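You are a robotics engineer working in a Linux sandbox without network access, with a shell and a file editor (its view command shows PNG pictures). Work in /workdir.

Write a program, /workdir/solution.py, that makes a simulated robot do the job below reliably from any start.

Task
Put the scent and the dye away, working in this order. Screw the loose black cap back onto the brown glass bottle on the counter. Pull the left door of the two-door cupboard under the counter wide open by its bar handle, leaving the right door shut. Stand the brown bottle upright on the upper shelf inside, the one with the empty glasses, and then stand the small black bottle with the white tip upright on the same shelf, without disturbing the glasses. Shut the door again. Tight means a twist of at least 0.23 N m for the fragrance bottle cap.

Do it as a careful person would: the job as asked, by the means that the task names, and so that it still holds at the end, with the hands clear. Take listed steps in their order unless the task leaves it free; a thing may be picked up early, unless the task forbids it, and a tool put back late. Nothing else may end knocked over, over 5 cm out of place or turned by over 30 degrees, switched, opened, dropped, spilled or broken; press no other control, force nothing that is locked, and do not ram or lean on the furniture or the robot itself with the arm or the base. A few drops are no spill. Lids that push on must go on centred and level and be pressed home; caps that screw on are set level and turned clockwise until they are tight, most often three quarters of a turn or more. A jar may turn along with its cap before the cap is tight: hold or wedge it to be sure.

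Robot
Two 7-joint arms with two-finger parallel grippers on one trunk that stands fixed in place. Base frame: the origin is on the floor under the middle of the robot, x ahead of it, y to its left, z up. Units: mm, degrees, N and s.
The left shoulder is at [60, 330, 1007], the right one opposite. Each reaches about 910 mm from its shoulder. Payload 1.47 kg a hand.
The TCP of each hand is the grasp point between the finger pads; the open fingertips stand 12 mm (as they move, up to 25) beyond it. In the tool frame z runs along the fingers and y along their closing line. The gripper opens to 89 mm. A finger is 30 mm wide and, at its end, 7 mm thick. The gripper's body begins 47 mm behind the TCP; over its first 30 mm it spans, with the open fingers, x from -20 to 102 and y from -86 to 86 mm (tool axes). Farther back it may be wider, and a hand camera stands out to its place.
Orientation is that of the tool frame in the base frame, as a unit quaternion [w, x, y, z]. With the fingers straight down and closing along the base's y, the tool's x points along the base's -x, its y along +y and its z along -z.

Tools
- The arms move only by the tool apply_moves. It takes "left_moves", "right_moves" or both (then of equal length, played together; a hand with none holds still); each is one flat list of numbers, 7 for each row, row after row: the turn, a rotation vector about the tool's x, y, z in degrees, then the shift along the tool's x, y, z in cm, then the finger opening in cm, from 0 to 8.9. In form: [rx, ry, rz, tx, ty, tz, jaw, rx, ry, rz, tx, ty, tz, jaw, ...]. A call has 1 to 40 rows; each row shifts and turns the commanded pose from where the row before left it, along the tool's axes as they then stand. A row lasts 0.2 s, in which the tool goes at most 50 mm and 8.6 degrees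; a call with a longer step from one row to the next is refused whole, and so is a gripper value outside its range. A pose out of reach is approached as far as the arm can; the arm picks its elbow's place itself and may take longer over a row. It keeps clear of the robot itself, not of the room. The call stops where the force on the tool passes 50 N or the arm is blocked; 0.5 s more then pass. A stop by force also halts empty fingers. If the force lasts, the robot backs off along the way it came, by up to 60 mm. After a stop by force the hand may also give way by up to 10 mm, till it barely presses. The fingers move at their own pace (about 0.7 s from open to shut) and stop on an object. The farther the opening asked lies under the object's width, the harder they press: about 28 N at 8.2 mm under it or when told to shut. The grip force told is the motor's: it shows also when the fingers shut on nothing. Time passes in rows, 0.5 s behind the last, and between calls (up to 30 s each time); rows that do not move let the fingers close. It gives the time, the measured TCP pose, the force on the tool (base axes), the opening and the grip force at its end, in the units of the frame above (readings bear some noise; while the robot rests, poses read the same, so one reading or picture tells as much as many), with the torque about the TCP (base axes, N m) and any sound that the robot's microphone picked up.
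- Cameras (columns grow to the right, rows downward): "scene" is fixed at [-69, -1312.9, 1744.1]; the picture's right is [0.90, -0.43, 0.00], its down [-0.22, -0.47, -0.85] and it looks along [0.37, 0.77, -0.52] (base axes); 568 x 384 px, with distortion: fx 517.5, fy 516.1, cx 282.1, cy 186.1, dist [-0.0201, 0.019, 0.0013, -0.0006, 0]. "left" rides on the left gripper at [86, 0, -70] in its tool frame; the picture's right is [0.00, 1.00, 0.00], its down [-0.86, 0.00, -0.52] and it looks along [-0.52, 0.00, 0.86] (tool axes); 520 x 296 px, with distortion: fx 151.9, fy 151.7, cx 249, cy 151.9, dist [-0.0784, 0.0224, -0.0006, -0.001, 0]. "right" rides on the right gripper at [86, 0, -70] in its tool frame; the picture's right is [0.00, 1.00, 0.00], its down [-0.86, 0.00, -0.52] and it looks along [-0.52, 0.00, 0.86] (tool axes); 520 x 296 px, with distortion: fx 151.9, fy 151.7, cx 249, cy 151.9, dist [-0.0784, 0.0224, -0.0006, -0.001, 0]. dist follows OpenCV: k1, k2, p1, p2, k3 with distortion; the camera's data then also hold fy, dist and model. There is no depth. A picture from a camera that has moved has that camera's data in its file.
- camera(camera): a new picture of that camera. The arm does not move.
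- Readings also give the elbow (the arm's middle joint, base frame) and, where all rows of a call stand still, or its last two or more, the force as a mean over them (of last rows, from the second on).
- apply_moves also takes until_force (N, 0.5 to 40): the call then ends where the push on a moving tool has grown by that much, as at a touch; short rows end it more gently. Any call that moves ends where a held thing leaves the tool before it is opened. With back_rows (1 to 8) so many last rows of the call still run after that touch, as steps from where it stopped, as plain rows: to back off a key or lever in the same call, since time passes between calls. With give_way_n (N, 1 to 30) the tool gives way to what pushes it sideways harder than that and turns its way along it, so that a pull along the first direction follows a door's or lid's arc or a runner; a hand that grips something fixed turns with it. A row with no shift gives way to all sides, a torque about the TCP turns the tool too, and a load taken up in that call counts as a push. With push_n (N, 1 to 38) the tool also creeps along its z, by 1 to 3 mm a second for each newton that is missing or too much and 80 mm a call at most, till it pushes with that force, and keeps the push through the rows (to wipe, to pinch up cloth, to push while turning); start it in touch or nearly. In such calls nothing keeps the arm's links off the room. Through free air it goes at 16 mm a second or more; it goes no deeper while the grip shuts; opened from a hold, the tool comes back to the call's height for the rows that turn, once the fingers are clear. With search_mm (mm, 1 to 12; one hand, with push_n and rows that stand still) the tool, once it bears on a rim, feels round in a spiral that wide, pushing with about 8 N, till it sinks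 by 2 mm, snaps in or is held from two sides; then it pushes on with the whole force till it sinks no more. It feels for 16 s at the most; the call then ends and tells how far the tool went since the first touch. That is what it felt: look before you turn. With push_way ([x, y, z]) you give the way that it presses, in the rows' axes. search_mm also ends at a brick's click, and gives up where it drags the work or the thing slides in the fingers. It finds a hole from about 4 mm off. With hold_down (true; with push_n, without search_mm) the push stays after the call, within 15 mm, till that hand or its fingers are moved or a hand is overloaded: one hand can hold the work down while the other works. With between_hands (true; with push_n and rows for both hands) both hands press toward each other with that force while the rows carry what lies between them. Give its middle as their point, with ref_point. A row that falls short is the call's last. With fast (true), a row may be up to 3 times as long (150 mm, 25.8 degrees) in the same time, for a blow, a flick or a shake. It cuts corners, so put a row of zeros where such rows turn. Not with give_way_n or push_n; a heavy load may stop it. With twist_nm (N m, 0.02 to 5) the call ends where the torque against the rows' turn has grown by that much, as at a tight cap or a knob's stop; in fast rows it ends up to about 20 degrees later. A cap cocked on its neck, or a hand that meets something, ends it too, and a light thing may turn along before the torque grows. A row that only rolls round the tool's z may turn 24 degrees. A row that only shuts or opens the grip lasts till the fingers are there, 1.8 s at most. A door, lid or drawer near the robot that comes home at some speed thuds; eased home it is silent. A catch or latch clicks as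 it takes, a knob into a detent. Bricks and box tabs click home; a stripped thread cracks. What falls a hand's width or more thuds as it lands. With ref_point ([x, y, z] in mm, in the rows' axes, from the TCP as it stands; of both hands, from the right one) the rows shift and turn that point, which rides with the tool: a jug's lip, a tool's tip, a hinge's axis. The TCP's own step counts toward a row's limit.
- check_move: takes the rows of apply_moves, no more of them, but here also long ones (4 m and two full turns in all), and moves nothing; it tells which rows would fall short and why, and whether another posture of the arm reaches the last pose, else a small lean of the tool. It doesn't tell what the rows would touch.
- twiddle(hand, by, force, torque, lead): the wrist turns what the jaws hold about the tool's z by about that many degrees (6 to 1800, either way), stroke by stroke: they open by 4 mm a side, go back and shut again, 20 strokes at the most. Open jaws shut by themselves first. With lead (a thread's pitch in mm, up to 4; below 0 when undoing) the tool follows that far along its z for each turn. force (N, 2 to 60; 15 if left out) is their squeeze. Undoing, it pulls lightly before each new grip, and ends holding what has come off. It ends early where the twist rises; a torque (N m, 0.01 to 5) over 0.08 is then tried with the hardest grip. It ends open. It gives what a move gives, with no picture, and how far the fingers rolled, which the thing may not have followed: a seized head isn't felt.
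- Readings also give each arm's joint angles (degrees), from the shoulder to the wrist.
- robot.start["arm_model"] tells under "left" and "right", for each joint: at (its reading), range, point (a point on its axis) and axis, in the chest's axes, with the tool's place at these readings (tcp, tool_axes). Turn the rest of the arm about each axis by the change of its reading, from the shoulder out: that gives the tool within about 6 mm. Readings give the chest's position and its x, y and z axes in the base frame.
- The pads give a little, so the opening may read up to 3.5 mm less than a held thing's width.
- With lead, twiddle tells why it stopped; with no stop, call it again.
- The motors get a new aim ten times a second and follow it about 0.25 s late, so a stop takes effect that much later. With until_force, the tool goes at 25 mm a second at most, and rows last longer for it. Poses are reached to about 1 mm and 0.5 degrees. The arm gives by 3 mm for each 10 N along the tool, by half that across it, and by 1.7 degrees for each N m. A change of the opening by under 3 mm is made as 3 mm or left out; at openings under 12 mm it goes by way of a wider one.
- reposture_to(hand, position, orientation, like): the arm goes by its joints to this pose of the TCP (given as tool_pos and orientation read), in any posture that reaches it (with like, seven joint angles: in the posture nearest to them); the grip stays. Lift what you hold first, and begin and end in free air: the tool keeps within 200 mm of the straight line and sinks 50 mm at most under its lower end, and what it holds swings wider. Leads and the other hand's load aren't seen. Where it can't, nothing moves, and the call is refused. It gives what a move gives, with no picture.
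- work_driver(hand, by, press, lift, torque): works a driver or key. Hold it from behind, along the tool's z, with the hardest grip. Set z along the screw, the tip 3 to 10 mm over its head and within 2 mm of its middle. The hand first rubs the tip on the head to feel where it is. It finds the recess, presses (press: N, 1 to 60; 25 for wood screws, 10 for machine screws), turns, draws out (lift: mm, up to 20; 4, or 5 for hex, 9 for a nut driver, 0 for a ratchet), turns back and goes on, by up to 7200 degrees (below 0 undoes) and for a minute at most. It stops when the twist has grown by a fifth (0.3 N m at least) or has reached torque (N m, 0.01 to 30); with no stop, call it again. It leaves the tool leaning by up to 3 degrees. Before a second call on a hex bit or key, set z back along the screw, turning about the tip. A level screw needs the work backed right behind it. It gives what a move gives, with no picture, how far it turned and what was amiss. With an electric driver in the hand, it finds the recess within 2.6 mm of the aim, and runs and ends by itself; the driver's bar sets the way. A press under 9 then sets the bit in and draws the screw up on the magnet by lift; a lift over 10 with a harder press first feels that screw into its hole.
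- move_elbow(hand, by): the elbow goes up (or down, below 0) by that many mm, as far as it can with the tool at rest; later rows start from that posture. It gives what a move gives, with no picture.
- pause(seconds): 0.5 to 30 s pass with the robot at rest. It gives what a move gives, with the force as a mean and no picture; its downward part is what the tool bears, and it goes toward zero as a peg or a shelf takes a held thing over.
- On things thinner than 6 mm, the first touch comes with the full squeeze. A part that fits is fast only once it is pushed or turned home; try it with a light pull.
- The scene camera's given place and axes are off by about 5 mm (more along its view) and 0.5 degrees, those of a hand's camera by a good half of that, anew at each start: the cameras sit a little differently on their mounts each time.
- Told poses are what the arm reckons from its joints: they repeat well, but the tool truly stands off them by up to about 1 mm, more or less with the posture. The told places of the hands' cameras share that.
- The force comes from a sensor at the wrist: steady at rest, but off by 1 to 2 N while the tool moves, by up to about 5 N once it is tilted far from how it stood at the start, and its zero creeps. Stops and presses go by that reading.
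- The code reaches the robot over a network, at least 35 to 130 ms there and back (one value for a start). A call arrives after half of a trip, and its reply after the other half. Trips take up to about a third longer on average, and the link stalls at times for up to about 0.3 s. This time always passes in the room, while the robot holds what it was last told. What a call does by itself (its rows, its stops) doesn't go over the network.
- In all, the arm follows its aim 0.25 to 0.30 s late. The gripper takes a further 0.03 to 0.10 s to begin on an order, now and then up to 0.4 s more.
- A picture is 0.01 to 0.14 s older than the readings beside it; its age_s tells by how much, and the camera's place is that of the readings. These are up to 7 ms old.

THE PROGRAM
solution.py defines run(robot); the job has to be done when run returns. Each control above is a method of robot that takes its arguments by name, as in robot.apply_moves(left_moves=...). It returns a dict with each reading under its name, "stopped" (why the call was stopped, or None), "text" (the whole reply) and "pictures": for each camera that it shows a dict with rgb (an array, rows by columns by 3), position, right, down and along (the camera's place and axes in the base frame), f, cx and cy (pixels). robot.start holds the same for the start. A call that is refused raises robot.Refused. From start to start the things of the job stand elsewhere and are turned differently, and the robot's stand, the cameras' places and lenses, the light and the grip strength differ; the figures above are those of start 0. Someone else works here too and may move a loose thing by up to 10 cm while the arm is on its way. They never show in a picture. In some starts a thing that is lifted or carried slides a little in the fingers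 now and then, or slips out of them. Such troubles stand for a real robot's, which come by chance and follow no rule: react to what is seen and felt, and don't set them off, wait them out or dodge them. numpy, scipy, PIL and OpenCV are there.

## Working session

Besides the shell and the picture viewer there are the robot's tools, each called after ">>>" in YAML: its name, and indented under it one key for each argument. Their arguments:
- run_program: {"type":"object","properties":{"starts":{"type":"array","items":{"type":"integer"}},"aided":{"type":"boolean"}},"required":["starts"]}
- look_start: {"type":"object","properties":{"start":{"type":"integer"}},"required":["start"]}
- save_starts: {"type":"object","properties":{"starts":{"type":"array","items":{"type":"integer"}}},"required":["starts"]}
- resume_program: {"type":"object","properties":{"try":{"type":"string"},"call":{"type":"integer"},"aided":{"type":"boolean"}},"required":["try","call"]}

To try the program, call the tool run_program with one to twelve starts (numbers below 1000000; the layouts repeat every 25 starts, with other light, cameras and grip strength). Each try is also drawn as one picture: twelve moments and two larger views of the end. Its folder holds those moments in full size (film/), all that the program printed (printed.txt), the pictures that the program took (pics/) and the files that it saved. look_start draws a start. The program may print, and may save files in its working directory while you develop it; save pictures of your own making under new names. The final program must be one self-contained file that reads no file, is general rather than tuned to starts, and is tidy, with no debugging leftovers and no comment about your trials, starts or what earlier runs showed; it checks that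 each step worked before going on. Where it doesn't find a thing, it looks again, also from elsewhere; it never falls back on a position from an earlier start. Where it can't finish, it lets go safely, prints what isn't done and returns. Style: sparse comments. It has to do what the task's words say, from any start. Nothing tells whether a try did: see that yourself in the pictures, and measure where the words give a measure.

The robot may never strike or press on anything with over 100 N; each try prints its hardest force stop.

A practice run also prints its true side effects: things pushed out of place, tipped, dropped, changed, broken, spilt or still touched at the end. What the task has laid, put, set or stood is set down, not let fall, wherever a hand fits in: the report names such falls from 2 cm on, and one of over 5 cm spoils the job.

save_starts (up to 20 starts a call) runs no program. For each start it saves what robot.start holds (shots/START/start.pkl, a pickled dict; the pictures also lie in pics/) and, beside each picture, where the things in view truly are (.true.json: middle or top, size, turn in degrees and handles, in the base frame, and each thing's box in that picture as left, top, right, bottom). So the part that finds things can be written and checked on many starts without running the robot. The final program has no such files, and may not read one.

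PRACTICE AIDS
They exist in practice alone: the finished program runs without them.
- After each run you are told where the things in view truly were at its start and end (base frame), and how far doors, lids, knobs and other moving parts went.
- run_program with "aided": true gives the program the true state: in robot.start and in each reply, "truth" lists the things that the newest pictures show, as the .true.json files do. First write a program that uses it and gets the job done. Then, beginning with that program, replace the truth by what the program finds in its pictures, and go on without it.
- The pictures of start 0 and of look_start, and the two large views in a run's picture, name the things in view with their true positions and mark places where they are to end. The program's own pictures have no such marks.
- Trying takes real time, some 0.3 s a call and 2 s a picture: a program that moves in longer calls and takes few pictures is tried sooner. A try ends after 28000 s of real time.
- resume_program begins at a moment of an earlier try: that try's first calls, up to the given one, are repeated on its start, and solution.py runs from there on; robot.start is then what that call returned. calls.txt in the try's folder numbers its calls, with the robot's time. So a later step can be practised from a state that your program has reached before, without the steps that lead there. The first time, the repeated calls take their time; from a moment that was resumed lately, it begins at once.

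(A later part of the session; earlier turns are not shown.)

```bash
cd /workdir && cat dev/src/e_work.py
```

```text
OTHER = {'left': 'right', 'right': 'left'}
JAW = {'bottle': 76., 'dye': 58., 'cap': 48.}
SAFE_LEAN = {'bottle': 17., 'dye': 11., 'cap': 30.}
BAR_JAW = 42.
OVERLOOK = np.array([60., 0., -170.])  # the TCP from a point in the middle of the hand camera's picture
SIDE_PITCHES = (12, 20, 28, 36, 44)
Plan = namedtuple('Plan', 'cost hand tag path joints lead spaces travel')


class NoWay(Trouble):
    """No clear way was found for the arm."""


def raised(pose, by):
    return pose[0] + by * UP, pose[1]


def backed(pose, by):
    return pose[0] - by * pose[1][:, 2], pose[1]


def chain(poses, counts):
    """The poses with so many steps from each to the next."""
    return poses[:1] + [pose for a, b, n in zip(poses, poses[1:], counts) for pose in between(a, b, n)]


def grasp(name, foot, yaw, pitch):
    R = aim(yaw, pitch)
    if name == 'cap':
        return foot + 3.5 * UP + 15 * R[2, 0] * (UP + rot_z(yaw)[:, 0]) - 24.5 * R[:, 2], R
    return foot + (SIZE[name][1] - 38 if pitch > 60 else .4 * SIZE[name][1]) * UP, R


def farthest(pitch):
    """How far from its shoulder a hand works on the counter at this pitch."""
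    return 910 - 2.6 * pitch


def way_in(pose):
    """From above down to a grasp on the counter, in six poses."""
    before = backed(pose, 80)
    return chain([raised(before, max(HOVER - before[0][2], 0)), before, pose], (3, 2))


class Workplace:
    """What is known of the room, and the ways of looking, reaching, taking and setting down in it."""

    def __init__(self, robot):
        self.body = Body(robot)
        self.cupboard, self.door, self.clutter = None, 0., []
        self.things, self.load = {}, dict.fromkeys(HANDS)
        self.loose, self.left_at, self.handled = ['bottle', 'dye', 'cap'], {}, None
        self.views, self.setbacks, self.trouble = [], 0, None

    def view(self, camera, pictures=None):
        pictures = pictures or self.body.robot.camera(camera=camera)['pictures']
        balls = []
        for hand in HANDS:
            p, R = self.body.pose(hand)
            space = Space(self.body.arms[hand], self.body.width(hand), [], load=self.load[hand])
            own = np.vstack([space.hand, [(0, y, -64, 24) for y in range(-40, 41, 10)]])
            balls += [space.balls(self.body.joints(hand))[:space.first_palm], np.c_[p + own[:, :3] @ R.T, own[:, 3]]]
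        return View(pictures[camera], np.vstack(balls))

    def standing(self):
        held = [load.name for load in self.load.values() if load]
        return [name for name in self.loose if name not in held]

    def survey(self, pictures=None):
        """Find the counter and what stands on it with all cameras, from other places too where need be."""
        views = [self.view(camera, pictures) for camera in ('scene', *HANDS)]
        for hand, ahead in ((None, 0), ('right', 420), ('left', 420), ('right', 600), ('left', 600)):
            if hand and self.cupboard:
                self.attempt(self.hover, hand, ahead)
            elif hand:
                self.body.rows(hand, [[0, 0, 15 if ahead < 500 else -15, 0, 0, 0]] * 2)
            if hand:
                views += [self.view(hand), self.view('scene')]
            self.cupboard = self.cupboard or find_cupboard(views)
            if self.cupboard:
                things = find_things(views, self.cupboard, self.standing())
                self.things.update(things)
                if len(things) == len(self.standing()):
                    break
        if not self.cupboard:
            raise Trouble('the counter was not found')
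        if not self.views:
            self.views, self.clutter = views, find_clutter(views, self.cupboard, things)
        for name in set(self.standing()) - set(things):
            self.things.pop(name, None)

    def where(self, name):
        if name not in self.things:
            raise Trouble(f'the {name} was not found')
        return self.things[name]

    def look(self, hand, wanted, again=True):
        """Update the things from a hand's camera; tells whether all still stand about where they were thought."""
        view, still = self.view(hand), True
        if view.at[2] > HOVER and not self.door:
            self.views.append(view)
        for name, fits in view.sightings(self.standing(), self.cupboard, self.things).items():
            old = self.things.get(name)
            fits = [foot for fit, foot in fits if fit > CHANCE_FIT[name] + .12 and np.linalg.norm(foot - view.at) < 520
                    and (old is None or np.linalg.norm(foot - old) < 135)
                    and (name == wanted or view.shows(foot + 25 * CIRCLE + SIZE[name][1] * np.arange(2)[:, None, None] * UP))]
            if fits:
                foot = fits[0]
                if name == wanted != 'cap':
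                    off, share = view.find_upright(self.shape(name), foot, (14, 14, 1))
                    foot = foot + off * (1, 1, 0) * (share > CLEAR_OUTLINE)
                sight = (foot - view.at) / np.linalg.norm(foot - view.at)
                moved = old is None or np.linalg.norm(np.cross(foot - old, sight)) > 14
                if moved or name == wanted:
                    self.things[name] = foot
                still &= not moved
            elif name == wanted and again:
                pose = self.body.pose(hand)
                self.go(hand, [raised(backed(pose, 50), 20)])
                still &= self.look(hand, wanted, False)
                self.go(hand, [pose])
                break
            elif name == wanted:
                raise Trouble(f'the {name} is not where it was')
        return still

    def space(self, hand, jaw, touch=(), load=None, door=None, roof=False, other=None):
        """The room as this arm meets it; its fingers may touch the things named."""
        blocks = self.cupboard.blocks() + self.cupboard.door_blocks(self.door if door is None else door, touch) + self.clutter
        for name, foot in self.things.items():
            if not (load and load.name == name):
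                margin = 0 if name in touch else 5
                blocks += [block(foot, 0, (0, 0), (foot[2], foot[2] + z), r + margin, name in touch) for r, z in BULK[name]]
        if roof:
            blocks.append(self.cupboard.box(TOP_U, TOP_V, (TOP, TOP + 100)))
        if other is None:
            other = self.balls(OTHER[hand])
        return Space(self.body.arms[hand], jaw, blocks, other, load)

    def balls(self, hand):
        return Space(self.body.arms[hand], self.body.width(hand), [], load=self.load[hand]).balls(self.body.joints(hand))

    def plans(self, hand, candidates, spaces, travel):
        """Ranked plans for candidates of the form (extra cost, tag, tool path)."""
        if not candidates:
            return []
        extra, tags, paths = zip(*candidates)
        return [Plan(cost, hand, tags[i], paths[i], joints, lead, spaces, travel)
                for cost, i, joints, lead in options(spaces, paths, extra, self.body.joints(hand), travel)]

    def approach(self, plans, purpose):
        """Bring the hand to the beginning of the best plan that has a clear way to it."""
        plans = sorted(plans, key=lambda plan: plan.cost + RNG.normal(0, .25 * self.setbacks))
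        for plan in plans[:2] + [plan for plan in plans[2:] if plan.lead][:6] + plans[2:40:10]:
            if plan.lead:
                if not rehearse(plan.travel, self.body.joints(plan.hand), plan.lead):
                    continue
                self.go(plan.hand, thinned([self.body.pose(plan.hand)] + plan.lead), 45)
                if self.arrived(plan):
                    return plan
            for _ in range(3):
                way = route(plan.travel, self.body.joints(plan.hand), plan.joints[0])
                if way is None:
                    break
                if self.body.follow(plan.hand, way, plan.travel):
                    self.go(plan.hand, plan.path[:1], 45)
                    if self.arrived(plan):
                        return plan
        raise NoWay(f'no way was found {purpose}')

    def arrived(self, plan):
        """Whether the plan can be run from the arm's true posture."""
        q = self.body.joints(plan.hand)
        as_planned = np.abs(q - plan.joints[0]).max() < np.radians(4.5)
        return self.body.reached(plan.hand, plan.path[0][0]) and (
            as_planned or len(drive(plan.spaces, *stacked([plan.path]), q[None])[0]) > 0)

    def go(self, hand, poses, step=30., **how):
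        if self.body.move(hand, poses, step, **how):
            raise Trouble(f"the {hand} hand was stopped ({self.body.now['stopped']})")

    def attempt(self, action, *arguments):
        try:
            action(*arguments)
            return True
        except Trouble as trouble:
            print(f'Trouble: {trouble}.')
            self.trouble = trouble
            return False

    def hover(self, hand, ahead):
        """Hold the hand high, so far from its shoulder toward the counter."""
        shoulder, space = self.body.arms[hand].shoulder, self.space(hand, 89, roof=True)
        to = rot_z(bearing(self.cupboard.at(100, -280, 0) - shoulder))[:, 0]
        candidates = [(0, None, [(shoulder + ahead * to + 170 * UP, aim(bearing(to), pitch, roll))])
                      for pitch in (60, 75) for roll in (0, 150, 180, 210)]
        self.body.jaw[hand] = 89.
        self.approach(self.plans(hand, candidates, [space], space), 'to look over the counter')

    def park(self, hand):
        """Put an idle hand out of the other's way."""
        shoulder = self.body.arms[hand].shoulder
        spot = shoulder + (250, np.sign(shoulder[1]) * 40, 240)
        if np.linalg.norm(self.body.pose(hand)[0] - spot) > 110:
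            space = self.space(hand, self.body.jaw[hand], roof=True)
            candidates = [(abs(shift) / 200, None, [(spot + (0, shift, 0), aim(yaw, pitch, roll))]) for shift in (-70, 0, 70)
                          for yaw in (-40, 0, 40) for pitch in (50, 70, 90) for roll in range(0, 360, 90)]
            self.approach(self.plans(hand, candidates, [space], space), f'to park the {hand} hand')

    def grasp_plans(self, hand, name, pitches, extra=lambda yaw, pitch: 0):
        foot = self.where(name)
        toward = bearing(foot - self.body.arms[hand].shoulder)
        candidates = [(extra(toward + turn, pitch), (toward + turn, pitch), way_in(grasp(name, foot, toward + turn, pitch)))
                      for pitch in pitches for turn in (range(-180, 180, 10) if pitch == 90 else range(-80, 81, 10))]
        spaces = [self.space(hand, JAW[name])] * 4 + [self.space(hand, JAW[name], [name])] * 2
        return self.plans(hand, candidates, spaces, self.space(hand, JAW[name], roof=True))

    def close_in(self, name, planner):
        """Go down to a thing by the best of the planner's plans, looking on the way; gives that plan."""
        for _ in range(4):
            foot, plans = self.where(name), planner()
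            for hand in {plan.hand for plan in plans}:
                self.body.jaw[hand] = JAW[name]
            plan = self.approach(plans, f'to the {name}')
            if not self.look(plan.hand, name):
                continue
            if plan.path[5][1][2, 2] > -.8:
                self.go(plan.hand, [(p + self.things[name] - foot, R) for p, R in plan.path[3:4]])
                if not self.look(plan.hand, name):
                    self.go(plan.hand, plan.path[:1])
                    continue
            plan = plan._replace(path=[(p + self.things[name] - foot, R) for p, R in plan.path])
            self.go(plan.hand, plan.path[5:6], 22)
            return plan
        raise Trouble(f'the {name} kept moving')

    def shut_on(self, hand, name):
        self.handled, width = name, self.body.grip(hand, 0)
        if not -5 < width - 2 * SIZE[name][0] < 3:
            raise Trouble(f'the {name} was not gripped (opening {width} mm)')

    def shape(self, name):
        return 'open bottle' if name == 'bottle' and 'cap' in self.loose else name

    def lift(self, hand, name):
        """Take the gripped thing as the hand's load, raise it a little and see that it has come along."""
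        p, R = self.body.pose(hand)
        load = Load(name, R.T @ (self.things[name] - p) * (1, 0, 1), R.T @ UP)
        if name != 'cap':
            off, share = self.view(hand).find_upright(self.shape(name), p + R @ load.foot, (7, 7, 7))
            if share < CLEAR_OUTLINE:
                raise Trouble(f'the {name} sits badly in the fingers')
            load.seen_off = R.T @ off
        self.load[hand] = load
        del self.things[name]
        self.go(hand, [raised((p, R), CARRY)], 12)
        self.inspect(hand)
        if np.linalg.norm(load.foot - load.gripped[0]) > 12 or load.lean(R) > 9:
            raise Trouble(f'the {name} slid in the fingers')

    def holds(self, hand):
        return self.load[hand] is not None and self.body.width(hand) > 18

    def still_held(self, hand):
        if not self.holds(hand):
            raise Trouble(f'the {self.load[hand].name} slipped out of the fingers')

    def inspect(self, hand):
        """Look how the load sits in the fingers; tells whether that is still about as thought."""
        load, (p, R) = self.load[hand], self.body.pose(hand)
        self.still_held(hand)
        if load.seen_off is None:
            return True

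        def poses(slips):
            feet, ups = load.slid(slips)
            return p + (feet + load.seen_off) @ R.T, ups @ R.T

        slips, share = self.view(hand).fit_outline(self.shape(load.name), poses, (-2, -14, -1, -2), (48, 34, 1, 2), 1500)
        foot, up = load.slid(slips)
        if share < CLEAR_OUTLINE or np.linalg.norm(foot - load.foot) < 5 and up @ load.up > np.cos(np.radians(3.5)):
            return True
        load.foot, load.up = foot, up
        return False

    def take(self, name, planner):
        hand = self.close_in(name, planner).hand
        self.shut_on(hand, name)
        self.lift(hand, name)
        return hand

    def setting_plans(self, hand, load, R, spots, turns, shelf=False):
        """Plans to set a load, now held at R, down at one of the spots (extra cost, foot), turned by one of turns."""
        candidates, R = [], load.levelled(R)
        for extra, foot in spots:
            for turn in turns:
                down = foot - rot_z(turn) @ R @ load.foot, rot_z(turn) @ R
                ahead = rot_z(bearing(down[1][:, 2]))[:, 0]
                for front in (80, 140) * shelf:
                    depth = (self.cupboard.local(foot)[0] + front) / (ahead @ rot_z(self.cupboard.yaw)[:, 0])
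                    entry = down[0] + 40 * UP - min(depth, 290) * ahead, down[1]
                    candidates.append((extra, foot, chain([entry, raised(down, 30), down, backed(down, 70), raised(entry, 20)],
                                                          (5, 1, 2, 4))))
                if not shelf:
                    candidates.append((extra, foot, [raised(down, CARRY)] + way_in(down)[::-1]))
        loaded, free = self.space(hand, 2 * SIZE[load.name][0], load=load), self.space(hand, JAW[load.name])
        return self.plans(hand, candidates, [loaded] * (6 if shelf else 1) + [free] * (7 if shelf else 6), loaded)

    def set_down(self, hand, planner):
        """Carry the hand's load to its place, lower it till it stands, let go, draw back and see it stand."""
        load = self.load[hand]
        for _ in range(4):
            plan = self.approach(planner(), f'to set the {load.name} down')
            if self.inspect(hand):
                break
        else:
            raise Trouble(f'the {load.name} keeps sliding')
        down = int(np.argmin([p[2] for p, _ in plan.path]))
        if down > 1:
            self.go(hand, [plan.path[down - 1]], 35)
        foot = self.stand_up(hand, plan.tag[2])
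        self.body.grip(hand, JAW[load.name])
        self.load[hand], self.things[load.name] = None, foot
        stands = load.name == 'cap'
        for pose in (backed(self.body.pose(hand), 70), plan.path[-1]):
            self.go(hand, [pose])
            stands = stands or self.view(hand).find_upright(self.shape(load.name), foot, (10, 10, 5))[1] > CLEAR_OUTLINE
        if not stands:
            self.left_at[load.name] = self.things.pop(load.name)
            raise Trouble(f'the {load.name} is not seen standing')

    def stand_up(self, hand, ground):
        """Lower the load till it touches the ground, righting it where it has tilted; gives its foot."""
        load = self.load[hand]
        for tries_left in (3, 2, 1, 0):
            p, R = self.body.pose(hand)
            touched = self.body.shift(hand, (ground - 20 - (p + R @ load.foot)[2]) * UP, 4, until_force=4.)
            self.inspect(hand)
            p, R = self.body.pose(hand)
            foot = np.r_[(p + R @ load.foot)[:2], ground]
            if not touched or (p + R @ load.foot)[2] > ground + 30:
                raise Trouble(f'the {load.name} found no ground')
            if load.lean(R) < 5.5 or not tries_left:
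                break
            ways = [[raised((p, R), 8), (foot + 14 * UP - M @ load.foot, M), (foot - M @ load.foot, M)]
                    for M in (load.levelled(R, share) for share in (1, .6, .3))]
            ways = [way for way in ways if rehearse(self.space(hand, JAW[load.name]), self.body.joints(hand), way)]
            if not ways:
                break
            self.go(hand, ways[0][:2], 15)
        if load.lean(R) > SAFE_LEAN[load.name]:
            raise Trouble(f'the {load.name} leans too far to stand')
        return foot

    def spots(self, name, merit, also=()):
        """The best free places on the counter as (cost, foot); merit gives the cost of places for the purpose."""
        grid = self.cupboard.at(np.arange(TOP_U[0] + 45, 200, 15.)[:, None], np.arange(-690, 200, 20.), TOP)
        feet = np.vstack([*grid, *also])
        cost = merit(feet) + self.crowding(name, feet)
        best = []
        for i in np.argsort(cost):
            if len(best) < 8 and all(np.linalg.norm(feet[i] - foot) > 35 for _, foot in best):
                best.append((cost[i], feet[i]))
        return best

    def crowding(self, name, feet):
        others = [post(foot, *SIZE[other]) for other, foot in self.things.items() if other != name]
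        room = distance_to(feet + 5 * UP, others + self.clutter + [self.cupboard.box((588, 600), TOP_V, (0, 2000))])
        return 3 * ramp(room, 135, 60) + 20 * (room < 50) + ramp(self.cupboard.local(feet)[:, 0] - TOP_U[0], 65, 15)

    def reach_of(self, hand, feet):
        return np.linalg.norm((feet - self.body.arms[hand].shoulder)[..., :2], axis=-1)

    def least_reach(self, feet):
        return np.min([self.reach_of(hand, feet) for hand in HANDS], 0)

    def put_on_counter(self, hand, merit, also=(), turns=range(-60, 61, 10)):
        load, R = self.load[hand], self.body.pose(hand)[1]
        spots = self.spots(load.name, merit, also)
        self.set_down(hand, lambda: self.setting_plans(hand, load, R, spots, turns))

    def put_down(self, hand):
        """Put the load on the counter, right below if there is room."""
        p, R = self.body.pose(hand)
        below = np.r_[(p + R @ self.load[hand].foot)[:2], TOP]

        def merit(feet):
            way = np.linalg.norm(feet - below, axis=-1)
            return way / 200 + (way > 1) * (4 + 6 * ramp(self.reach_of(hand, feet) - farthest(np.degrees(np.arcsin(-R[2, 2]))), -70, 0))

        self.put_on_counter(hand, merit, [below] if self.cupboard.bears(below, 24) else [])

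    def fetch(self, name, merit):
        """Bring a thing to a better place on the counter, with whichever hand can."""
        old = self.where(name)

        def elsewhere(feet):
            return merit(feet) + 2 * (np.linalg.norm(feet - old, axis=-1) < 25)

        spot = self.spots(name, elsewhere)[0][1]
        hands = [hand for hand in HANDS if max(self.reach_of(hand, np.array([spot, old]))) < 890]
        pitches = (90, 76, 62) if name == 'cap' else (*SIDE_PITCHES, 90)

        def fitting(hand):
            far = self.reach_of(hand, spot)
            return lambda yaw, pitch: 5 * (far > farthest(pitch)) + (name == 'cap') * (90 - pitch) / 50

        hand = self.take(name, lambda: [plan for hand in hands for plan in self.grasp_plans(hand, name, pitches, fitting(hand))])
        self.put_on_counter(hand, elsewhere)

    def make_room(self):
        """Move one of the things that stand close together to a free place."""
        for name in (name for name in ('dye', 'bottle', 'cap') if name in self.standing() and name in self.things):
            foot = self.things[name]

            def merit(feet):
                return np.linalg.norm(feet - foot, axis=-1) / 400 + 6 * ramp(self.least_reach(feet), 640, 720)

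            if any(0 < np.linalg.norm(other - foot) < 125 for other in self.things.values()):
                if self.attempt(self.fetch, name, merit):
                    break
                self.clear_hands()

    def by_either_hand(self, place, name, planner):
        """Approach by the plans of the nearer hand, or else of the other."""
        for hand in sorted(HANDS, key=lambda hand: self.reach_of(hand, place)):
            self.park(OTHER[hand])
            plans = planner(hand)
            if plans:
                self.body.jaw[hand] = JAW[name]
                return self.approach(plans, f'to the {name}')
        raise NoWay(f'no way was found to the {name}')

    def see_lie(self, name, place):
        """Look down on a thing that may have fallen near the place; gives its middle and up direction, or None."""
        def planner(hand):
            space = self.space(hand, JAW[name], roof=True)
            axes = [(pitch, aim(yaw, pitch)) for pitch in (59, 45, 30) for yaw in range(0, 360, 15)]
            return self.plans(hand, [(3 - pitch / 20, None, [(np.r_[place[:2], TOP] + R @ OVERLOOK, R)]) for pitch, R in axes],
                              [space], space)

        for _ in range(3):
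            view = self.view(self.by_either_hand(place, name, planner).hand)
            for other, foot in self.things.items():
                if view.shows(foot):
                    view.free *= ~view.hiding(other, foot)
            lie = view.find_lie(name, self.shape(name), place, self.cupboard)
            if lie is None or np.linalg.norm((lie[0] - place)[:2]) < 30:
                break
            place = lie[0]
        return lie

    def tipping_plans(self, hand, name, middle, up):
        """Plans to grip a fallen thing for a quarter turn about the closing line; the tag is the side that comes up."""
        if name != 'cap':
            offset = 0, 0, SIZE[name][0] * 1.5 - 38
            grips = [(abs(pitch - 114) / 15, bearing(up), pitch) for pitch in range(84, 135, 10)]
        elif up[2]:
            offset, grips = (4.5, 0, -22), [(0, yaw, 100) for yaw in range(0, 360, 15)]
        else:
            offset, grips = (9, 0, -18), [(turn / 30, bearing(up) + turn, 100) for turn in (0, 180)]
        candidates = [(extra, rot_z(yaw)[:, 0], way_in((middle + aim(yaw, pitch) @ offset - 8 * up * (name != 'cap'), aim(yaw, pitch))))
                      for extra, yaw, pitch in grips]
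        return self.plans(hand, candidates, [self.space(hand, JAW[name])] * 6, self.space(hand, JAW[name], roof=True))

    def tip(self, name, middle, up):
        """Give a fallen thing a quarter turn and set it down where the hand has room; gives its new up direction."""
        plan = self.by_either_hand(middle, name, lambda hand: self.tipping_plans(hand, name, middle, up))
        hand, rising = plan.hand, plan.tag
        self.go(hand, plan.path[3::2], 22)
        self.shut_on(hand, name)
        p, R = self.body.pose(hand)
        foot = middle - rising * (SIZE[name][0] if up[2] else SIZE[name][1] / 2)
        self.load[hand] = Load(name, R.T @ (foot - p) * (1, 0, 1), R.T @ rising)
        self.go(hand, [raised((p, R), CARRY + 20 * (name != 'cap'))], 12)

        def merit(feet):
            inward = self.cupboard.local(feet)[:, 0] - TOP_U[0]
            return np.abs(self.reach_of(hand, feet) - 590) / 80 + 4 * (inward > 65) + np.linalg.norm(feet - middle, axis=-1) / 600

        self.put_on_counter(hand, merit, turns=range(-180, 180, 15))
        return self.body.pose(hand)[1] @ R.T @ up

    def right(self, name):
        """Find a thing that may have fallen, and turn it till it stands upright."""
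        places = [place for place in (self.things.pop(name, None), self.left_at[name]) if place is not None]
        expected = places[0]
        for _ in range(7):
            middle, up = next(filter(None, (self.see_lie(name, place) for place in places)), (None, None))
            if middle is None:
                raise Trouble(f'the {name} was not found')
            self.left_at[name] = middle
            if up[2] > 0:
                self.things[name] = np.r_[middle[:2], TOP]
                return
            if name == 'cap' and self.least_reach(middle) > 660:
                self.things[name] = np.r_[middle[:2], TOP]
                self.fetch(name, lambda feet: np.abs(self.least_reach(feet) - 590) / 80)
            else:
                alike = name == 'cap' and not up[2]  # the ends of a lying cap look alike from above
                expected = self.tip(name, middle, -up if alike and up @ expected < 0 else up)
            places = [self.things.pop(name)]
        raise Trouble(f'the {name} could not be stood up')
```

```bash
cd /workdir && cat dev/src/d_sight.py
```

```text
# Looks of the things from the foot up: height, radius, and how the part below counts as dark low, dark high, white.
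PROFILE = {'bottle': [(0, 22, 0, 0, 0), (9, 23, 1, 0, 0), (50, 23, .25, 0, 0), (62, 23, .3, 1, 0), (80, 10, .3, 1, 0),
                      (94, 10, 0, .7, 0), (95, 13, 0, 0, 0), (106, 13, 0, 0, 0)],
           'dye': [(0, 13.5, 0, 0, 0), (17, 14, 1, 0, 0), (43, 14, .06, .06, 0), (63, 14, 0, 1, 0), (64, 11, 0, 1, 0),
                   (82, 10, 0, 0, 1), (95, 2, 0, 0, 1)],
           'cap': [(0, 14, 0, 0, 0), (17, 14, 1, 1, 0)]}
SHAPE = {'open bottle': [(0, 22.5), (66, 23.3), (81, 10.8), (100, 10.8), (100.1, 9)],
         'bottle': [(0, 22.5), (66, 23.3), (81, 10.8), (87, 10.8), (87.1, 14), (105, 13.9)],
         'dye': [(0, 13.3), (60.5, 13.8), (63, 11.1), (77.5, 11), (89, 3.7), (96, 2.5)],
         'cap': [(0, 14), (18, 14)]}
CHANCE_FIT = {'bottle': .15, 'dye': .22, 'cap': .47}
CLEAR_OUTLINE = .22
DEEPEST = 390.  # no hand reaches farther in over the counter
CIRCLE = rot_z(np.arange(0, 360, 15))[:, :, 0]


def ramp(x, zero, one):
    return np.clip((x - zero) / (one - zero), 0, 1)


def peak_of(score):
    """Row and column of the highest value, to a fraction of a cell."""
    at = np.array(np.unravel_index(np.argmax(score), score.shape))
    fine = at.astype(float)
    for axis, step in enumerate(np.eye(score.ndim, dtype=int)):
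        if 0 < at[axis] < score.shape[axis] - 1:
            a, b, c = (score[tuple(at + k * step)] for k in (-1, 0, 1))
            fine[axis] += (c - a) / (2 * (2 * b - a - c) + 1e-9)
    return fine


def outline(shape, feet, ups, eye):
    """Both ends of short strokes along the rims and sides of a round thing at each pose, and which the eye sees."""
    z, r = np.array(SHAPE[shape], np.float32).T
    high = ((eye - feet) * ups).sum(1, keepdims=True)
    out = eye - feet - high * ups
    far = np.linalg.norm(out, axis=1, keepdims=True) + 1e-3
    axes = np.stack([out / far, np.cross(ups, out / far), ups], 1).astype(np.float32)
    turn = np.linspace(0, 2 * np.pi, 25)
    lines = [(radius * np.cos(turn), radius * np.sin(turn), height + 0 * far) for height, radius in zip(z, r)]
    for z0, z1, r0, r1 in zip(z, z[1:], r, r[1:]):
        f = np.linspace(0, 1, int((z1 - z0) / 5) + 1)
        cos = (r0 + (r1 - r0) / (z1 - z0) * (high - z0)) / far
        cos[np.abs(cos) >= 1] = np.nan
        radius = r0 + f * (r1 - r0)
        lines += [(radius * cos, radius * side * np.sqrt(1 - cos ** 2), z0 + f * (z1 - z0)) for side in (-1, 1)]
    lines = [np.stack(np.broadcast_arrays(*line), -1).astype(np.float32) for line in lines]
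    a, b = (np.concatenate([line[:, part] for line in lines], 1) for part in (slice(-1), slice(1, None)))
    seen, a, b = np.isfinite(a[..., 0]), np.nan_to_num(a), np.nan_to_num(b)
    way = np.c_[far, 0 * far, high][:, None].astype(np.float32) - (a + b) / 2
    way /= np.linalg.norm(way, axis=2, keepdims=True)
    for step in (2, 6, 15, 30, 55):
        x = (a + b) / 2 + step * way
        seen &= np.hypot(x[..., 0], x[..., 1]) > np.interp(x[..., 2], z, r, 0, 0) - .35
    return feet[:, None] + a @ axes, feet[:, None] + b @ axes, seen


class View:
    """A picture with its camera; `free` marks the pixels that the robot (given as balls) leaves free."""

    def __init__(self, data, balls):
        self.rgb = np.asarray(data['rgb'], np.float32)
        self.at = np.array(data['position'], float)
        self.axes = np.array([data['right'], data['down'], data['along']], float)
        self.lens = np.array([[data['f'], 0, data['cx']], [0, data.get('fy', data['f']), data['cy']], [0, 0, 1.]])
        self.warp = np.array(data.get('dist', np.zeros(5)), float)
        self.size = self.rgb.shape[1::-1]
        w, h = self.size[0] // 2, self.size[1] // 2
        self.sight = self.rays(np.stack(np.meshgrid(np.arange(w), np.arange(h)), -1) * 2 + .5).astype(np.float32)
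        free = np.ones((h, w), np.uint8)
        for *centre, r in balls:
            to = np.array(centre) - self.at
            r += 2.5 + .008 * np.linalg.norm(to)
            if to @ to > (r + 25) ** 2:
                free[self.sight @ to.astype(np.float32) > np.sqrt(to @ to - r * r)] = 0
        self.free = self.enlarged(cv2.morphologyEx(free, cv2.MORPH_OPEN, np.ones((5, 5), np.uint8)))

    def enlarged(self, half):
        return cv2.resize(half.astype(np.float32), self.size, interpolation=cv2.INTER_NEAREST)

    def rays(self, pixels):
        flat = cv2.undistortPointsIter(np.reshape(pixels, (-1, 1, 2)).astype(float), self.lens, self.warp, None, None,
                                       (3, 20, 1e-6))[:, 0]
        way = np.c_[flat, np.ones(len(flat))] @ self.axes
        return (way / np.linalg.norm(way, axis=1)[:, None]).reshape(np.shape(pixels)[:-1] + (3,))

    def on_plane(self, rays, z):
        return self.at + rays * ((z - self.at[2]) / np.minimum(rays[..., 2:], -1e-3))

    def project(self, X):
        c = (X - self.at) @ self.axes.T
        x, y = (np.clip(c[..., i] / np.maximum(c[..., 2], 1e-3), -2.6, 2.6) for i in (0, 1))
        k1, k2, p1, p2, k3 = self.warp
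        r = x * x + y * y
        g = np.maximum(1 + r * (k1 + r * (k2 + r * k3)), .7)
        bent = np.stack([x * g + 2 * p1 * x * y + p2 * (r + 2 * x * x), y * g + p1 * (r + 2 * y * y) + 2 * p2 * x * y], -1)
        return bent * self.lens.diagonal()[:2] + self.lens[:2, 2]

    def sample(self, image, X):
        """The image's values at the points X (rows by columns by 3); zero outside the picture."""
        return cv2.remap(image, self.project(X).astype(np.float32), None, cv2.INTER_LINEAR)

    def warmth(self):
        """About 1 on wood and 0 on grey or white, whatever the colour of the light."""
        red, _, blue = np.moveaxis(cv2.GaussianBlur(self.rgb, (0, 0), .8), 2, 0)
        lit = (self.free > 0) & (red > np.percentile(red, 40)) & (red < 250)
        warm = red - blue * np.percentile(red[lit] / (blue[lit] + 1), 12)
        return warm / max(np.percentile(warm[lit], 92), 8)

    def region(self, cupboard, z, u, v):
        """Free pixels that look at a level rectangle of the cupboard's frame."""
        p = cupboard.local(self.on_plane(self.sight, z))
        return self.free * self.enlarged((p[..., 0] > u[0]) & (p[..., 0] < u[1]) & (p[..., 1] > v[0]) & (p[..., 1] < v[1])) > 0

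    def shades(self, ground):
        """How brown, how black, how much darker and how white each pixel is, against the ground pixels' colour."""
        ratio = self.rgb / np.maximum(np.median(self.rgb[ground], 0), 1)
        glare = cv2.medianBlur(np.where(ground, np.clip(ratio[..., 1], 1, 2.5) * 100, 100).astype(np.uint8), 31) / np.float32(100)
        red, green, blue = np.moveaxis(ratio, 2, 0) / glare
        reddish = ramp((red - green) / (red + green + .15), .06, .2)
        brown = ramp(green, .7, .4) * (.25 + .75 * reddish)
        white = ramp(blue / (red + .01), 1.02, 1.12) * ramp(green, .5, .7)
        return brown, ramp(green, .66, .4) * (1 - reddish), ramp(green, .8, .45), white

    def drawn(self, name, foot):
        """The thing's picture in four layers (dark low, dark high, white, all) and the corner of this cut-out."""
        rings = self.project(np.array([foot + z * UP + r * CIRCLE for z, r, *_ in PROFILE[name]]))
        corner = np.floor(rings.min((0, 1))).astype(int) - 8
        w, h = np.minimum(np.ceil(rings.max((0, 1))).astype(int) + 9 - corner, 400)
        layers = np.zeros((3 * h, 3 * w, 4), np.float32)
        for a, b, (_, _, *shade) in zip(rings, rings[1:], PROFILE[name][1:]):
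            outline = cv2.convexHull(np.round((np.vstack([a, b]) - corner) * 3 + 1).astype(np.int32))
            cv2.fillConvexPoly(layers, outline, (*shade, 1))
        return cv2.split(cv2.resize(layers, (w, h), interpolation=cv2.INTER_AREA)), corner

    def hiding(self, name, foot):
        """The pixels that a thing takes up."""
        layers, corner = self.drawn(name, foot)
        return cv2.dilate(cv2.warpAffine(layers[3], np.c_[np.eye(2), corner], self.size), np.ones((3, 3))) > .2

    def match(self, name, foot, dark, dim, white, free):
        """Fit a thing that stands about at foot to the shades; gives how well it fits (0 to 1) and its foot."""
        middle = SIZE[name][1] * .4 * UP
        for spread in (1., .3, .1):
            if np.linalg.norm(foot + middle - self.at) < 60 or not self.shows(foot + middle):
                return 0., foot
            (low, high, tip, inside), corner = self.drawn(name, foot)
            rim = int(np.clip(np.sqrt(inside.sum()) / 6, 4 if name == 'cap' else 3, 6))
            light = tip + cv2.dilate(inside, cv2.getStructuringElement(cv2.MORPH_ELLIPSE, (2 * rim + 1,) * 2)) - inside
            play = int(spread * max(inside.shape) / 2) + 2

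            def mean(image, part):
                cut = cv2.warpAffine(image, np.c_[np.eye(2), play - corner], np.add(part.shape[::-1], 2 * play))
                return cv2.matchTemplate(cut, part / (part.sum() + 1e-3), cv2.TM_CCORR)

            parts = [(dark, low), (dark, high), (white, tip)]
            weights = [min(part.sum() / inside.sum(), .15) for _, part in parts]
            score = np.prod([(np.abs(mean(shade * free, part)) / np.maximum(mean(free, part), .8)) ** (weight / sum(weights))
                             for (shade, part), weight in zip(parts, weights) if weight], 0)
            score -= mean(dim * free, light) + np.maximum(.75 - mean(free, light), 0)
            pixel = self.project(foot + middle) + peak_of(score)[::-1] - play
            foot = self.on_plane(self.rays(pixel), foot[2] + middle[2]) - middle
        return float(score.max()), foot

    def edges(self, blur):
        """The direction of the brightness slope as a doubled angle, about 1 long on a clear edge."""
        light = np.log(cv2.GaussianBlur(self.rgb, (0, 0), blur) + 25)
        dx, dy = (cv2.Sobel(light, -1, *order) / 8 for order in ((1, 0), (0, 1)))
        field = np.stack([(dx * dx - dy * dy).sum(2), (2 * dx * dy).sum(2)], -1)
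        return field / (np.linalg.norm(field, axis=2, keepdims=True) + (.1 / blur) ** 2)

    def fit_outline(self, shape, poses, low, high, count):
        """The numbers between low and high for which poses (feet, ups) lays an outline best on edges; and how well."""
        x = RNG.uniform(low, high, (count, len(low)))
        spread = .6 * np.subtract(high, low) / count ** (1 / 3)
        for blur, keep in ((2.2, 60), (1.5, 30), (1., 15), (.7, 10), (.7, 0)):
            a, b, seen = outline(shape, *poses(x), self.at)
            edge = self.sample(self.edges(blur), (a + b) / 2)
            dx, dy = np.moveaxis(self.project(b) - self.project(a), -1, 0)
            length = np.hypot(dx, dy) + 1e-6
            along = (((dy * dy - dx * dx) * edge[..., 0] - 2 * dx * dy * edge[..., 1]) / length * seen).sum(1)
            whole = (length * seen).sum(1) + 1e-3
            order = np.argsort(-along / whole ** .3)
            best, share = x[order[0]], along[order[0]] / whole[order[0]]
            x = x[order[:keep]]
            x = np.vstack([x, np.clip(RNG.normal(np.repeat(x, 10, 0), spread), low, high)])
            spread *= .6
        return best, share

    def find_upright(self, shape, foot, play):
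        """How far off the foot a thing is seen to stand, within play, and how clearly."""
        return self.fit_outline(shape, lambda x: (foot + x, UP + 0 * x), -np.array(play), play, 700)

    def find_lying(self, name, shape, place, play):
        """The middle and the up direction of a thing that lies within play of the place, and how clearly it is seen."""
        radius, height = SIZE[name]

        def poses(x):
            ups = rot_z(x[:, 2])[..., 0]
            return place + x * (1, 1, 0) + radius * UP - height / 2 * ups, ups

        best, share = self.fit_outline(shape, poses, (-play, -play, -200), (play, play, 200), 2500)
        (foot,), (up,) = poses(best[None])
        return foot + height / 2 * up, up, share

    def find_lie(self, name, shape, place, cupboard):
        """The middle and the up direction of a thing that has come down near the place, or None."""
        radius, height = SIZE[name]
        ground = self.region(cupboard, TOP, TOP_U, TOP_V)
        lies = []
        for foot in self.blobs(self.shades(ground)[name != 'bottle'] * self.free, ground, radius):
            if np.linalg.norm((foot - place)[:2]) < 250:
                off, share = self.find_upright(shape, foot, (height / 2, height / 2, 1))
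                lies += [(foot + off + height / 2 * UP, UP, share), self.find_lying(name, shape, foot, height / 3)]
        lies = [lie for lie in lies if lie[2] > CHANCE_FIT[name] / 2 + CLEAR_OUTLINE]
        if not lies:
            return None
        middle, up, _ = max(lies, key=lambda lie: lie[2] - np.linalg.norm((lie[0] - place)[:2]) / 1000)
        if name == 'cap' and up[2]:
            face = self.sample(np.log(self.rgb.mean(2) + 10), middle + 9 * UP + np.arange(2, 11, 2)[:, None, None] * CIRCLE)
            if np.ptp(np.percentile(face, (5, 95))) > .5:  # its top is even, its hollow is not
                up = -UP
        return middle, up

    def blobs(self, dark, ground, height):
        """The places on the counter under the largest dark patches, which are taken to lie at that height."""
        _, _, stats, centres = cv2.connectedComponentsWithStats(((dark > .5) & ground).astype(np.uint8))
        return [self.on_plane(self.rays(centres[i]), TOP + height) - height * UP
                for i in 1 + np.argsort(-stats[1:, 4])[:12] if stats[i, 4] > 4]

    def shows(self, points):
        pixels = self.project(points)
        return bool((pixels > 0).all() and (pixels < self.size).all())

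    def sightings(self, names, cupboard, expected=()):
        """For each of the things, the places on the counter where this view shows it, as (fit, foot)."""
        ground = self.region(cupboard, TOP, TOP_U, TOP_V)
        if ground.sum() < 1500:
            return {name: [] for name in names}
        brown, black, dim, white = self.shades(ground)
        found, free = {}, self.free
        for name in (name for name in PROFILE if name in names):
            dark = brown if name == 'bottle' else black
            fits = []
            for foot in self.blobs(dark * free, ground, SIZE[name][1] * .35) + ([expected[name]] if name in expected else []):
                fit, foot = self.match(name, foot, dark, dim if name == 'cap' else (dim + dark) / 2, white, free)
                fit += .17 * (name in expected and np.linalg.norm(foot - expected[name]) < 25)
                if fit > CHANCE_FIT[name] and cupboard.bears(foot, 0) and cupboard.local(foot)[0] < DEEPEST:
                    fits.append((fit, foot))
            found[name] = sorted(fits, key=lambda f: -f[0])
            if fits and found[name][0][0] > CHANCE_FIT[name] + .14:
                free = free * ~self.hiding(name, found[name][0][1])
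        return found


def find_cupboard(views):
    """Lay the counter top over the wood seen in the views, then fit its edges; None if it is not there."""
    warmth = [view.warmth() for view in views]
    cells = np.arange(-1800, 1801, 15.)
    grid = np.stack([*np.meshgrid(cells, cells, indexing='ij'), np.full((len(cells),) * 2, TOP - 5)], -1)
    seen = [view.sample(view.free, grid) for view in views]
    wood = sum((ramp(view.sample(warm, grid), .35, .7) - .5) * free for view, warm, free in zip(views, warmth, seen))
    wood = wood / np.maximum(sum(seen), 1)
    box = np.array([np.ptp(TOP_V), np.ptp(TOP_U)]) // 30 * 2 + 1
    best = (0,)
    for yaw in range(-88, 89, 2):
        turned = cv2.warpAffine(wood, cv2.getRotationMatrix2D(((len(cells) - 1) / 2,) * 2, -yaw, 1), wood.shape)
        inner, outer = (cv2.boxFilter(turned, -1, tuple(map(int, box + k)), normalize=False, borderType=0) for k in (0, 12))
        score = np.where(cells[:, None] > 0, 2 * inner - outer, 0)
        i, j = np.unravel_index(np.argmax(score), score.shape)
        best = max(best, (score[i, j], yaw, cells[i], cells[j]))
    if best[0] < .12 * box.prod():
        return None
    pose = np.array([*(rot_z(best[1]) @ (best[2] - np.mean(TOP_U), best[3] - np.mean(TOP_V), 0))[:2], best[1]])
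    for play in (130, 60, 45):
        points, outward, trust = map(np.concatenate, zip(*(
            counter_edge(view, warm, Cupboard(*pose), play) for view, warm in zip(views, warmth))))
        if len(points) < 15:
            return None
        edge = np.where(outward > 0, (TOP_U[1], TOP_V[1], 0), (TOP_U[0], TOP_V[0], 0))

        def misses(x):
            return np.r_[((Cupboard(*x).local(points) - edge) * outward).sum(1) * trust, (x - pose) / 200]

        pose = optimize.least_squares(misses, pose, loss='soft_l1' if play > 100 else 'cauchy', x_scale=(1, 1, .1)).x
    return Cupboard(*pose)


def counter_edge(view, warmth, cupboard, play):
    """Points where the wood ends, with the outward way (cupboard frame) of their side and the trust in them."""
    found = []
    across = np.linspace(-play, play, 101)
    for axis, side in ((0, 0), (1, 0), (1, 1), (0, 1)):
        limits, out = (TOP_U, TOP_V), np.eye(3)[axis] * (2 * side - 1)
        along = np.arange(limits[1 - axis][0] + 20, 170 if axis and side else limits[1 - axis][1] - 40, 12 if axis else 20)
        faces = side == 0 and cupboard.local(view.at)[axis] < limits[axis][0]
        P = np.outer(along, np.eye(3)[1 - axis]) + np.eye(3)[axis] * limits[axis][side] + UP * (TOP - TOP_THICK * faces)
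        X = cupboard.at(*np.moveaxis(P[:, None] + across[:, None] * out, -1, 0))
        level = view.sample(warmth, X)
        if side:  # the walls shade the wood beside them
            light = view.sample(view.rgb[..., 0], X) + 1
            level *= np.median(light[:, :20], 1, keepdims=True) / light
        for x, w, free in zip(X, level, view.sample(view.free, X).min(1)):
            inner, outer = np.median(w[:20]), np.median(w[-20:])
            if free > .99 and inner - outer > .3:
                point = x[np.argmax(np.cumsum(w - (inner + outer) / 2))] + (x[1] - x[0]) / 2
                way = point - view.at
                slant = abs(way[2]) / np.hypot(way[2], way @ rot_z(cupboard.yaw) @ out)
                found.append((point, out, slant / (2 + .007 * np.linalg.norm(way))))
    return [np.reshape([f[i] for f in found], shape) for i, shape in enumerate(((-1, 3), (-1, 3), (-1,)))]


def find_things(views, cupboard, names):
    """The feet of those things on the counter that the views agree on."""
    sightings = [view.sightings(names, cupboard) for view in views]
    things = {}
    for name in names:
        best = .08
        for _, foot in (sighting for seen in sightings for sighting in seen[name]):
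            support, feet = 0., []
            for view, seen in zip(views, sightings):
                near = [(fit, other) for fit, other in seen[name] if np.linalg.norm(other - foot) < 45]
                if near:
                    support += near[0][0] - CHANCE_FIT[name]
                    feet.append((near[0][1], near[0][0] / np.linalg.norm(foot - view.at) ** 2))
                elif view.sample(view.free, foot + 10 * UP + 25 * CIRCLE[None]).min() > .5:
                    support -= .12
            if support > best:
                best, things[name] = support, np.average([f for f, _ in feet], 0, [w for _, w in feet])
    return things


def find_clutter(views, cupboard, things):
    """Blocks for all else on the counter: the space through which no view sees bare wood."""
    u, v, levels = np.arange(0, 540, 10.), np.arange(-760, 470, 10.), (8, 35, 65, 100, 160)
    bare, taken = np.zeros((2, len(levels) - 1, len(u), len(v)), bool)
    for view in views:
        ground = view.region(cupboard, TOP, TOP_U, TOP_V)
        if ground.sum() < 1500:
            continue
        light = cv2.GaussianBlur(view.rgb[..., 0], (0, 0), .8) + 1
        tint = view.warmth() / light
        around = cv2.medianBlur(np.where(ground, light - 1, np.median(light[ground])).astype(np.uint8), 61)
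        odd = (tint < .72 * np.median(tint[ground])) | (light < .8 * around)
        mine = sum((view.hiding(name, foot) for name, foot in things.items() if view.shows(foot)), np.zeros(odd.shape))
        free = view.free * (cv2.dilate(mine, np.ones((11, 11))) == 0)
        for i, z in enumerate(levels[:-1]):
            X = cupboard.at(u[:, None], v, TOP + z)
            bare[i] |= view.sample(view.free * ~odd, X) > .9
            taken[i] |= view.sample(free * odd, X) > .5
    solid = taken & ~bare
    count, labels = cv2.connectedComponents(cv2.morphologyEx(solid[0].astype(np.uint8), cv2.MORPH_OPEN, np.ones((3, 3))))
    blocks = []
    for cells in (labels == k for k in range(1, count)):
        i, j = np.nonzero(cells)
        centre, size, yaw = cv2.minAreaRect(np.c_[u[i], v[j]].astype(np.float32))
        top = levels[np.argmin([(level & cells).sum() > .15 * len(i) for level in solid] + [False])]
        blocks.append(block(cupboard.at(*centre, 0), cupboard.yaw + yaw, np.array(size) / 2, (TOP, TOP + top), 15))
    return blocks


def upright_lines(view, feet, z, offsets):
    """Brightness beside upright lines, by line, piece of height and offset across the view; and which pieces show."""
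    to = feet[:, :2] - view.at[:2]
    across = np.c_[to[:, 1], -to[:, 0], np.zeros(len(to))] / np.linalg.norm(to, axis=1)[:, None]
    X = feet[:, None, None] + np.linspace(*z, 24)[:, None, None] * UP + np.array(offsets)[:, None] * across[:, None, None]
    X = X.reshape(len(feet), -1, 3)
    light, free = (view.sample(image, X).reshape(len(feet), 4, 6, -1) for image in (np.log(view.rgb.mean(2) + 10), view.free))
    return light.mean(2), free.min((2, 3)) > .9


def bar_fit(view, feet):
    """How clearly both sides of an upright bar handle show at each of the feet."""
    light, shown = upright_lines(view, feet, (BAR_Z[0] + 6, BAR_Z[1] - 6), (-7.6, -4.4, 4.4, 7.6))
    sides = (np.minimum(np.abs(light[..., 1::2] - light[..., ::2]), .4) * shown[..., None]).sum(1)
    return np.sqrt(sides.prod(1)) / np.maximum(shown.sum(1), 2)


def find_handles(view, cupboard):
    """The cupboard moved sideways till both bars and the gap between the shut doors lie as seen, or None."""
    shifts = np.arange(-80, 80, .5)
    left, right, gap = (cupboard.at(u, v + shifts, 0) for u, v in ((BAR_U, BAR_V), (BAR_U, RIGHT_BAR_V), (0, -DOOR_WIDTH)))
    light, shown = upright_lines(view, gap, (560, 850), (-4, 0, 4))
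    crack = (np.clip(light[..., ::2].min(2) - light[..., 1], 0, .3) * shown).sum(1) / np.maximum(shown.sum(1), 2)
    score = sum(ndimage.gaussian_filter1d(part, 3) for part in (bar_fit(view, left), bar_fit(view, right), crack))
    if score.max() < .15:
        return None
    return Cupboard(*cupboard.at(0, shifts[np.argmax(score)], 0)[:2], cupboard.yaw)
```

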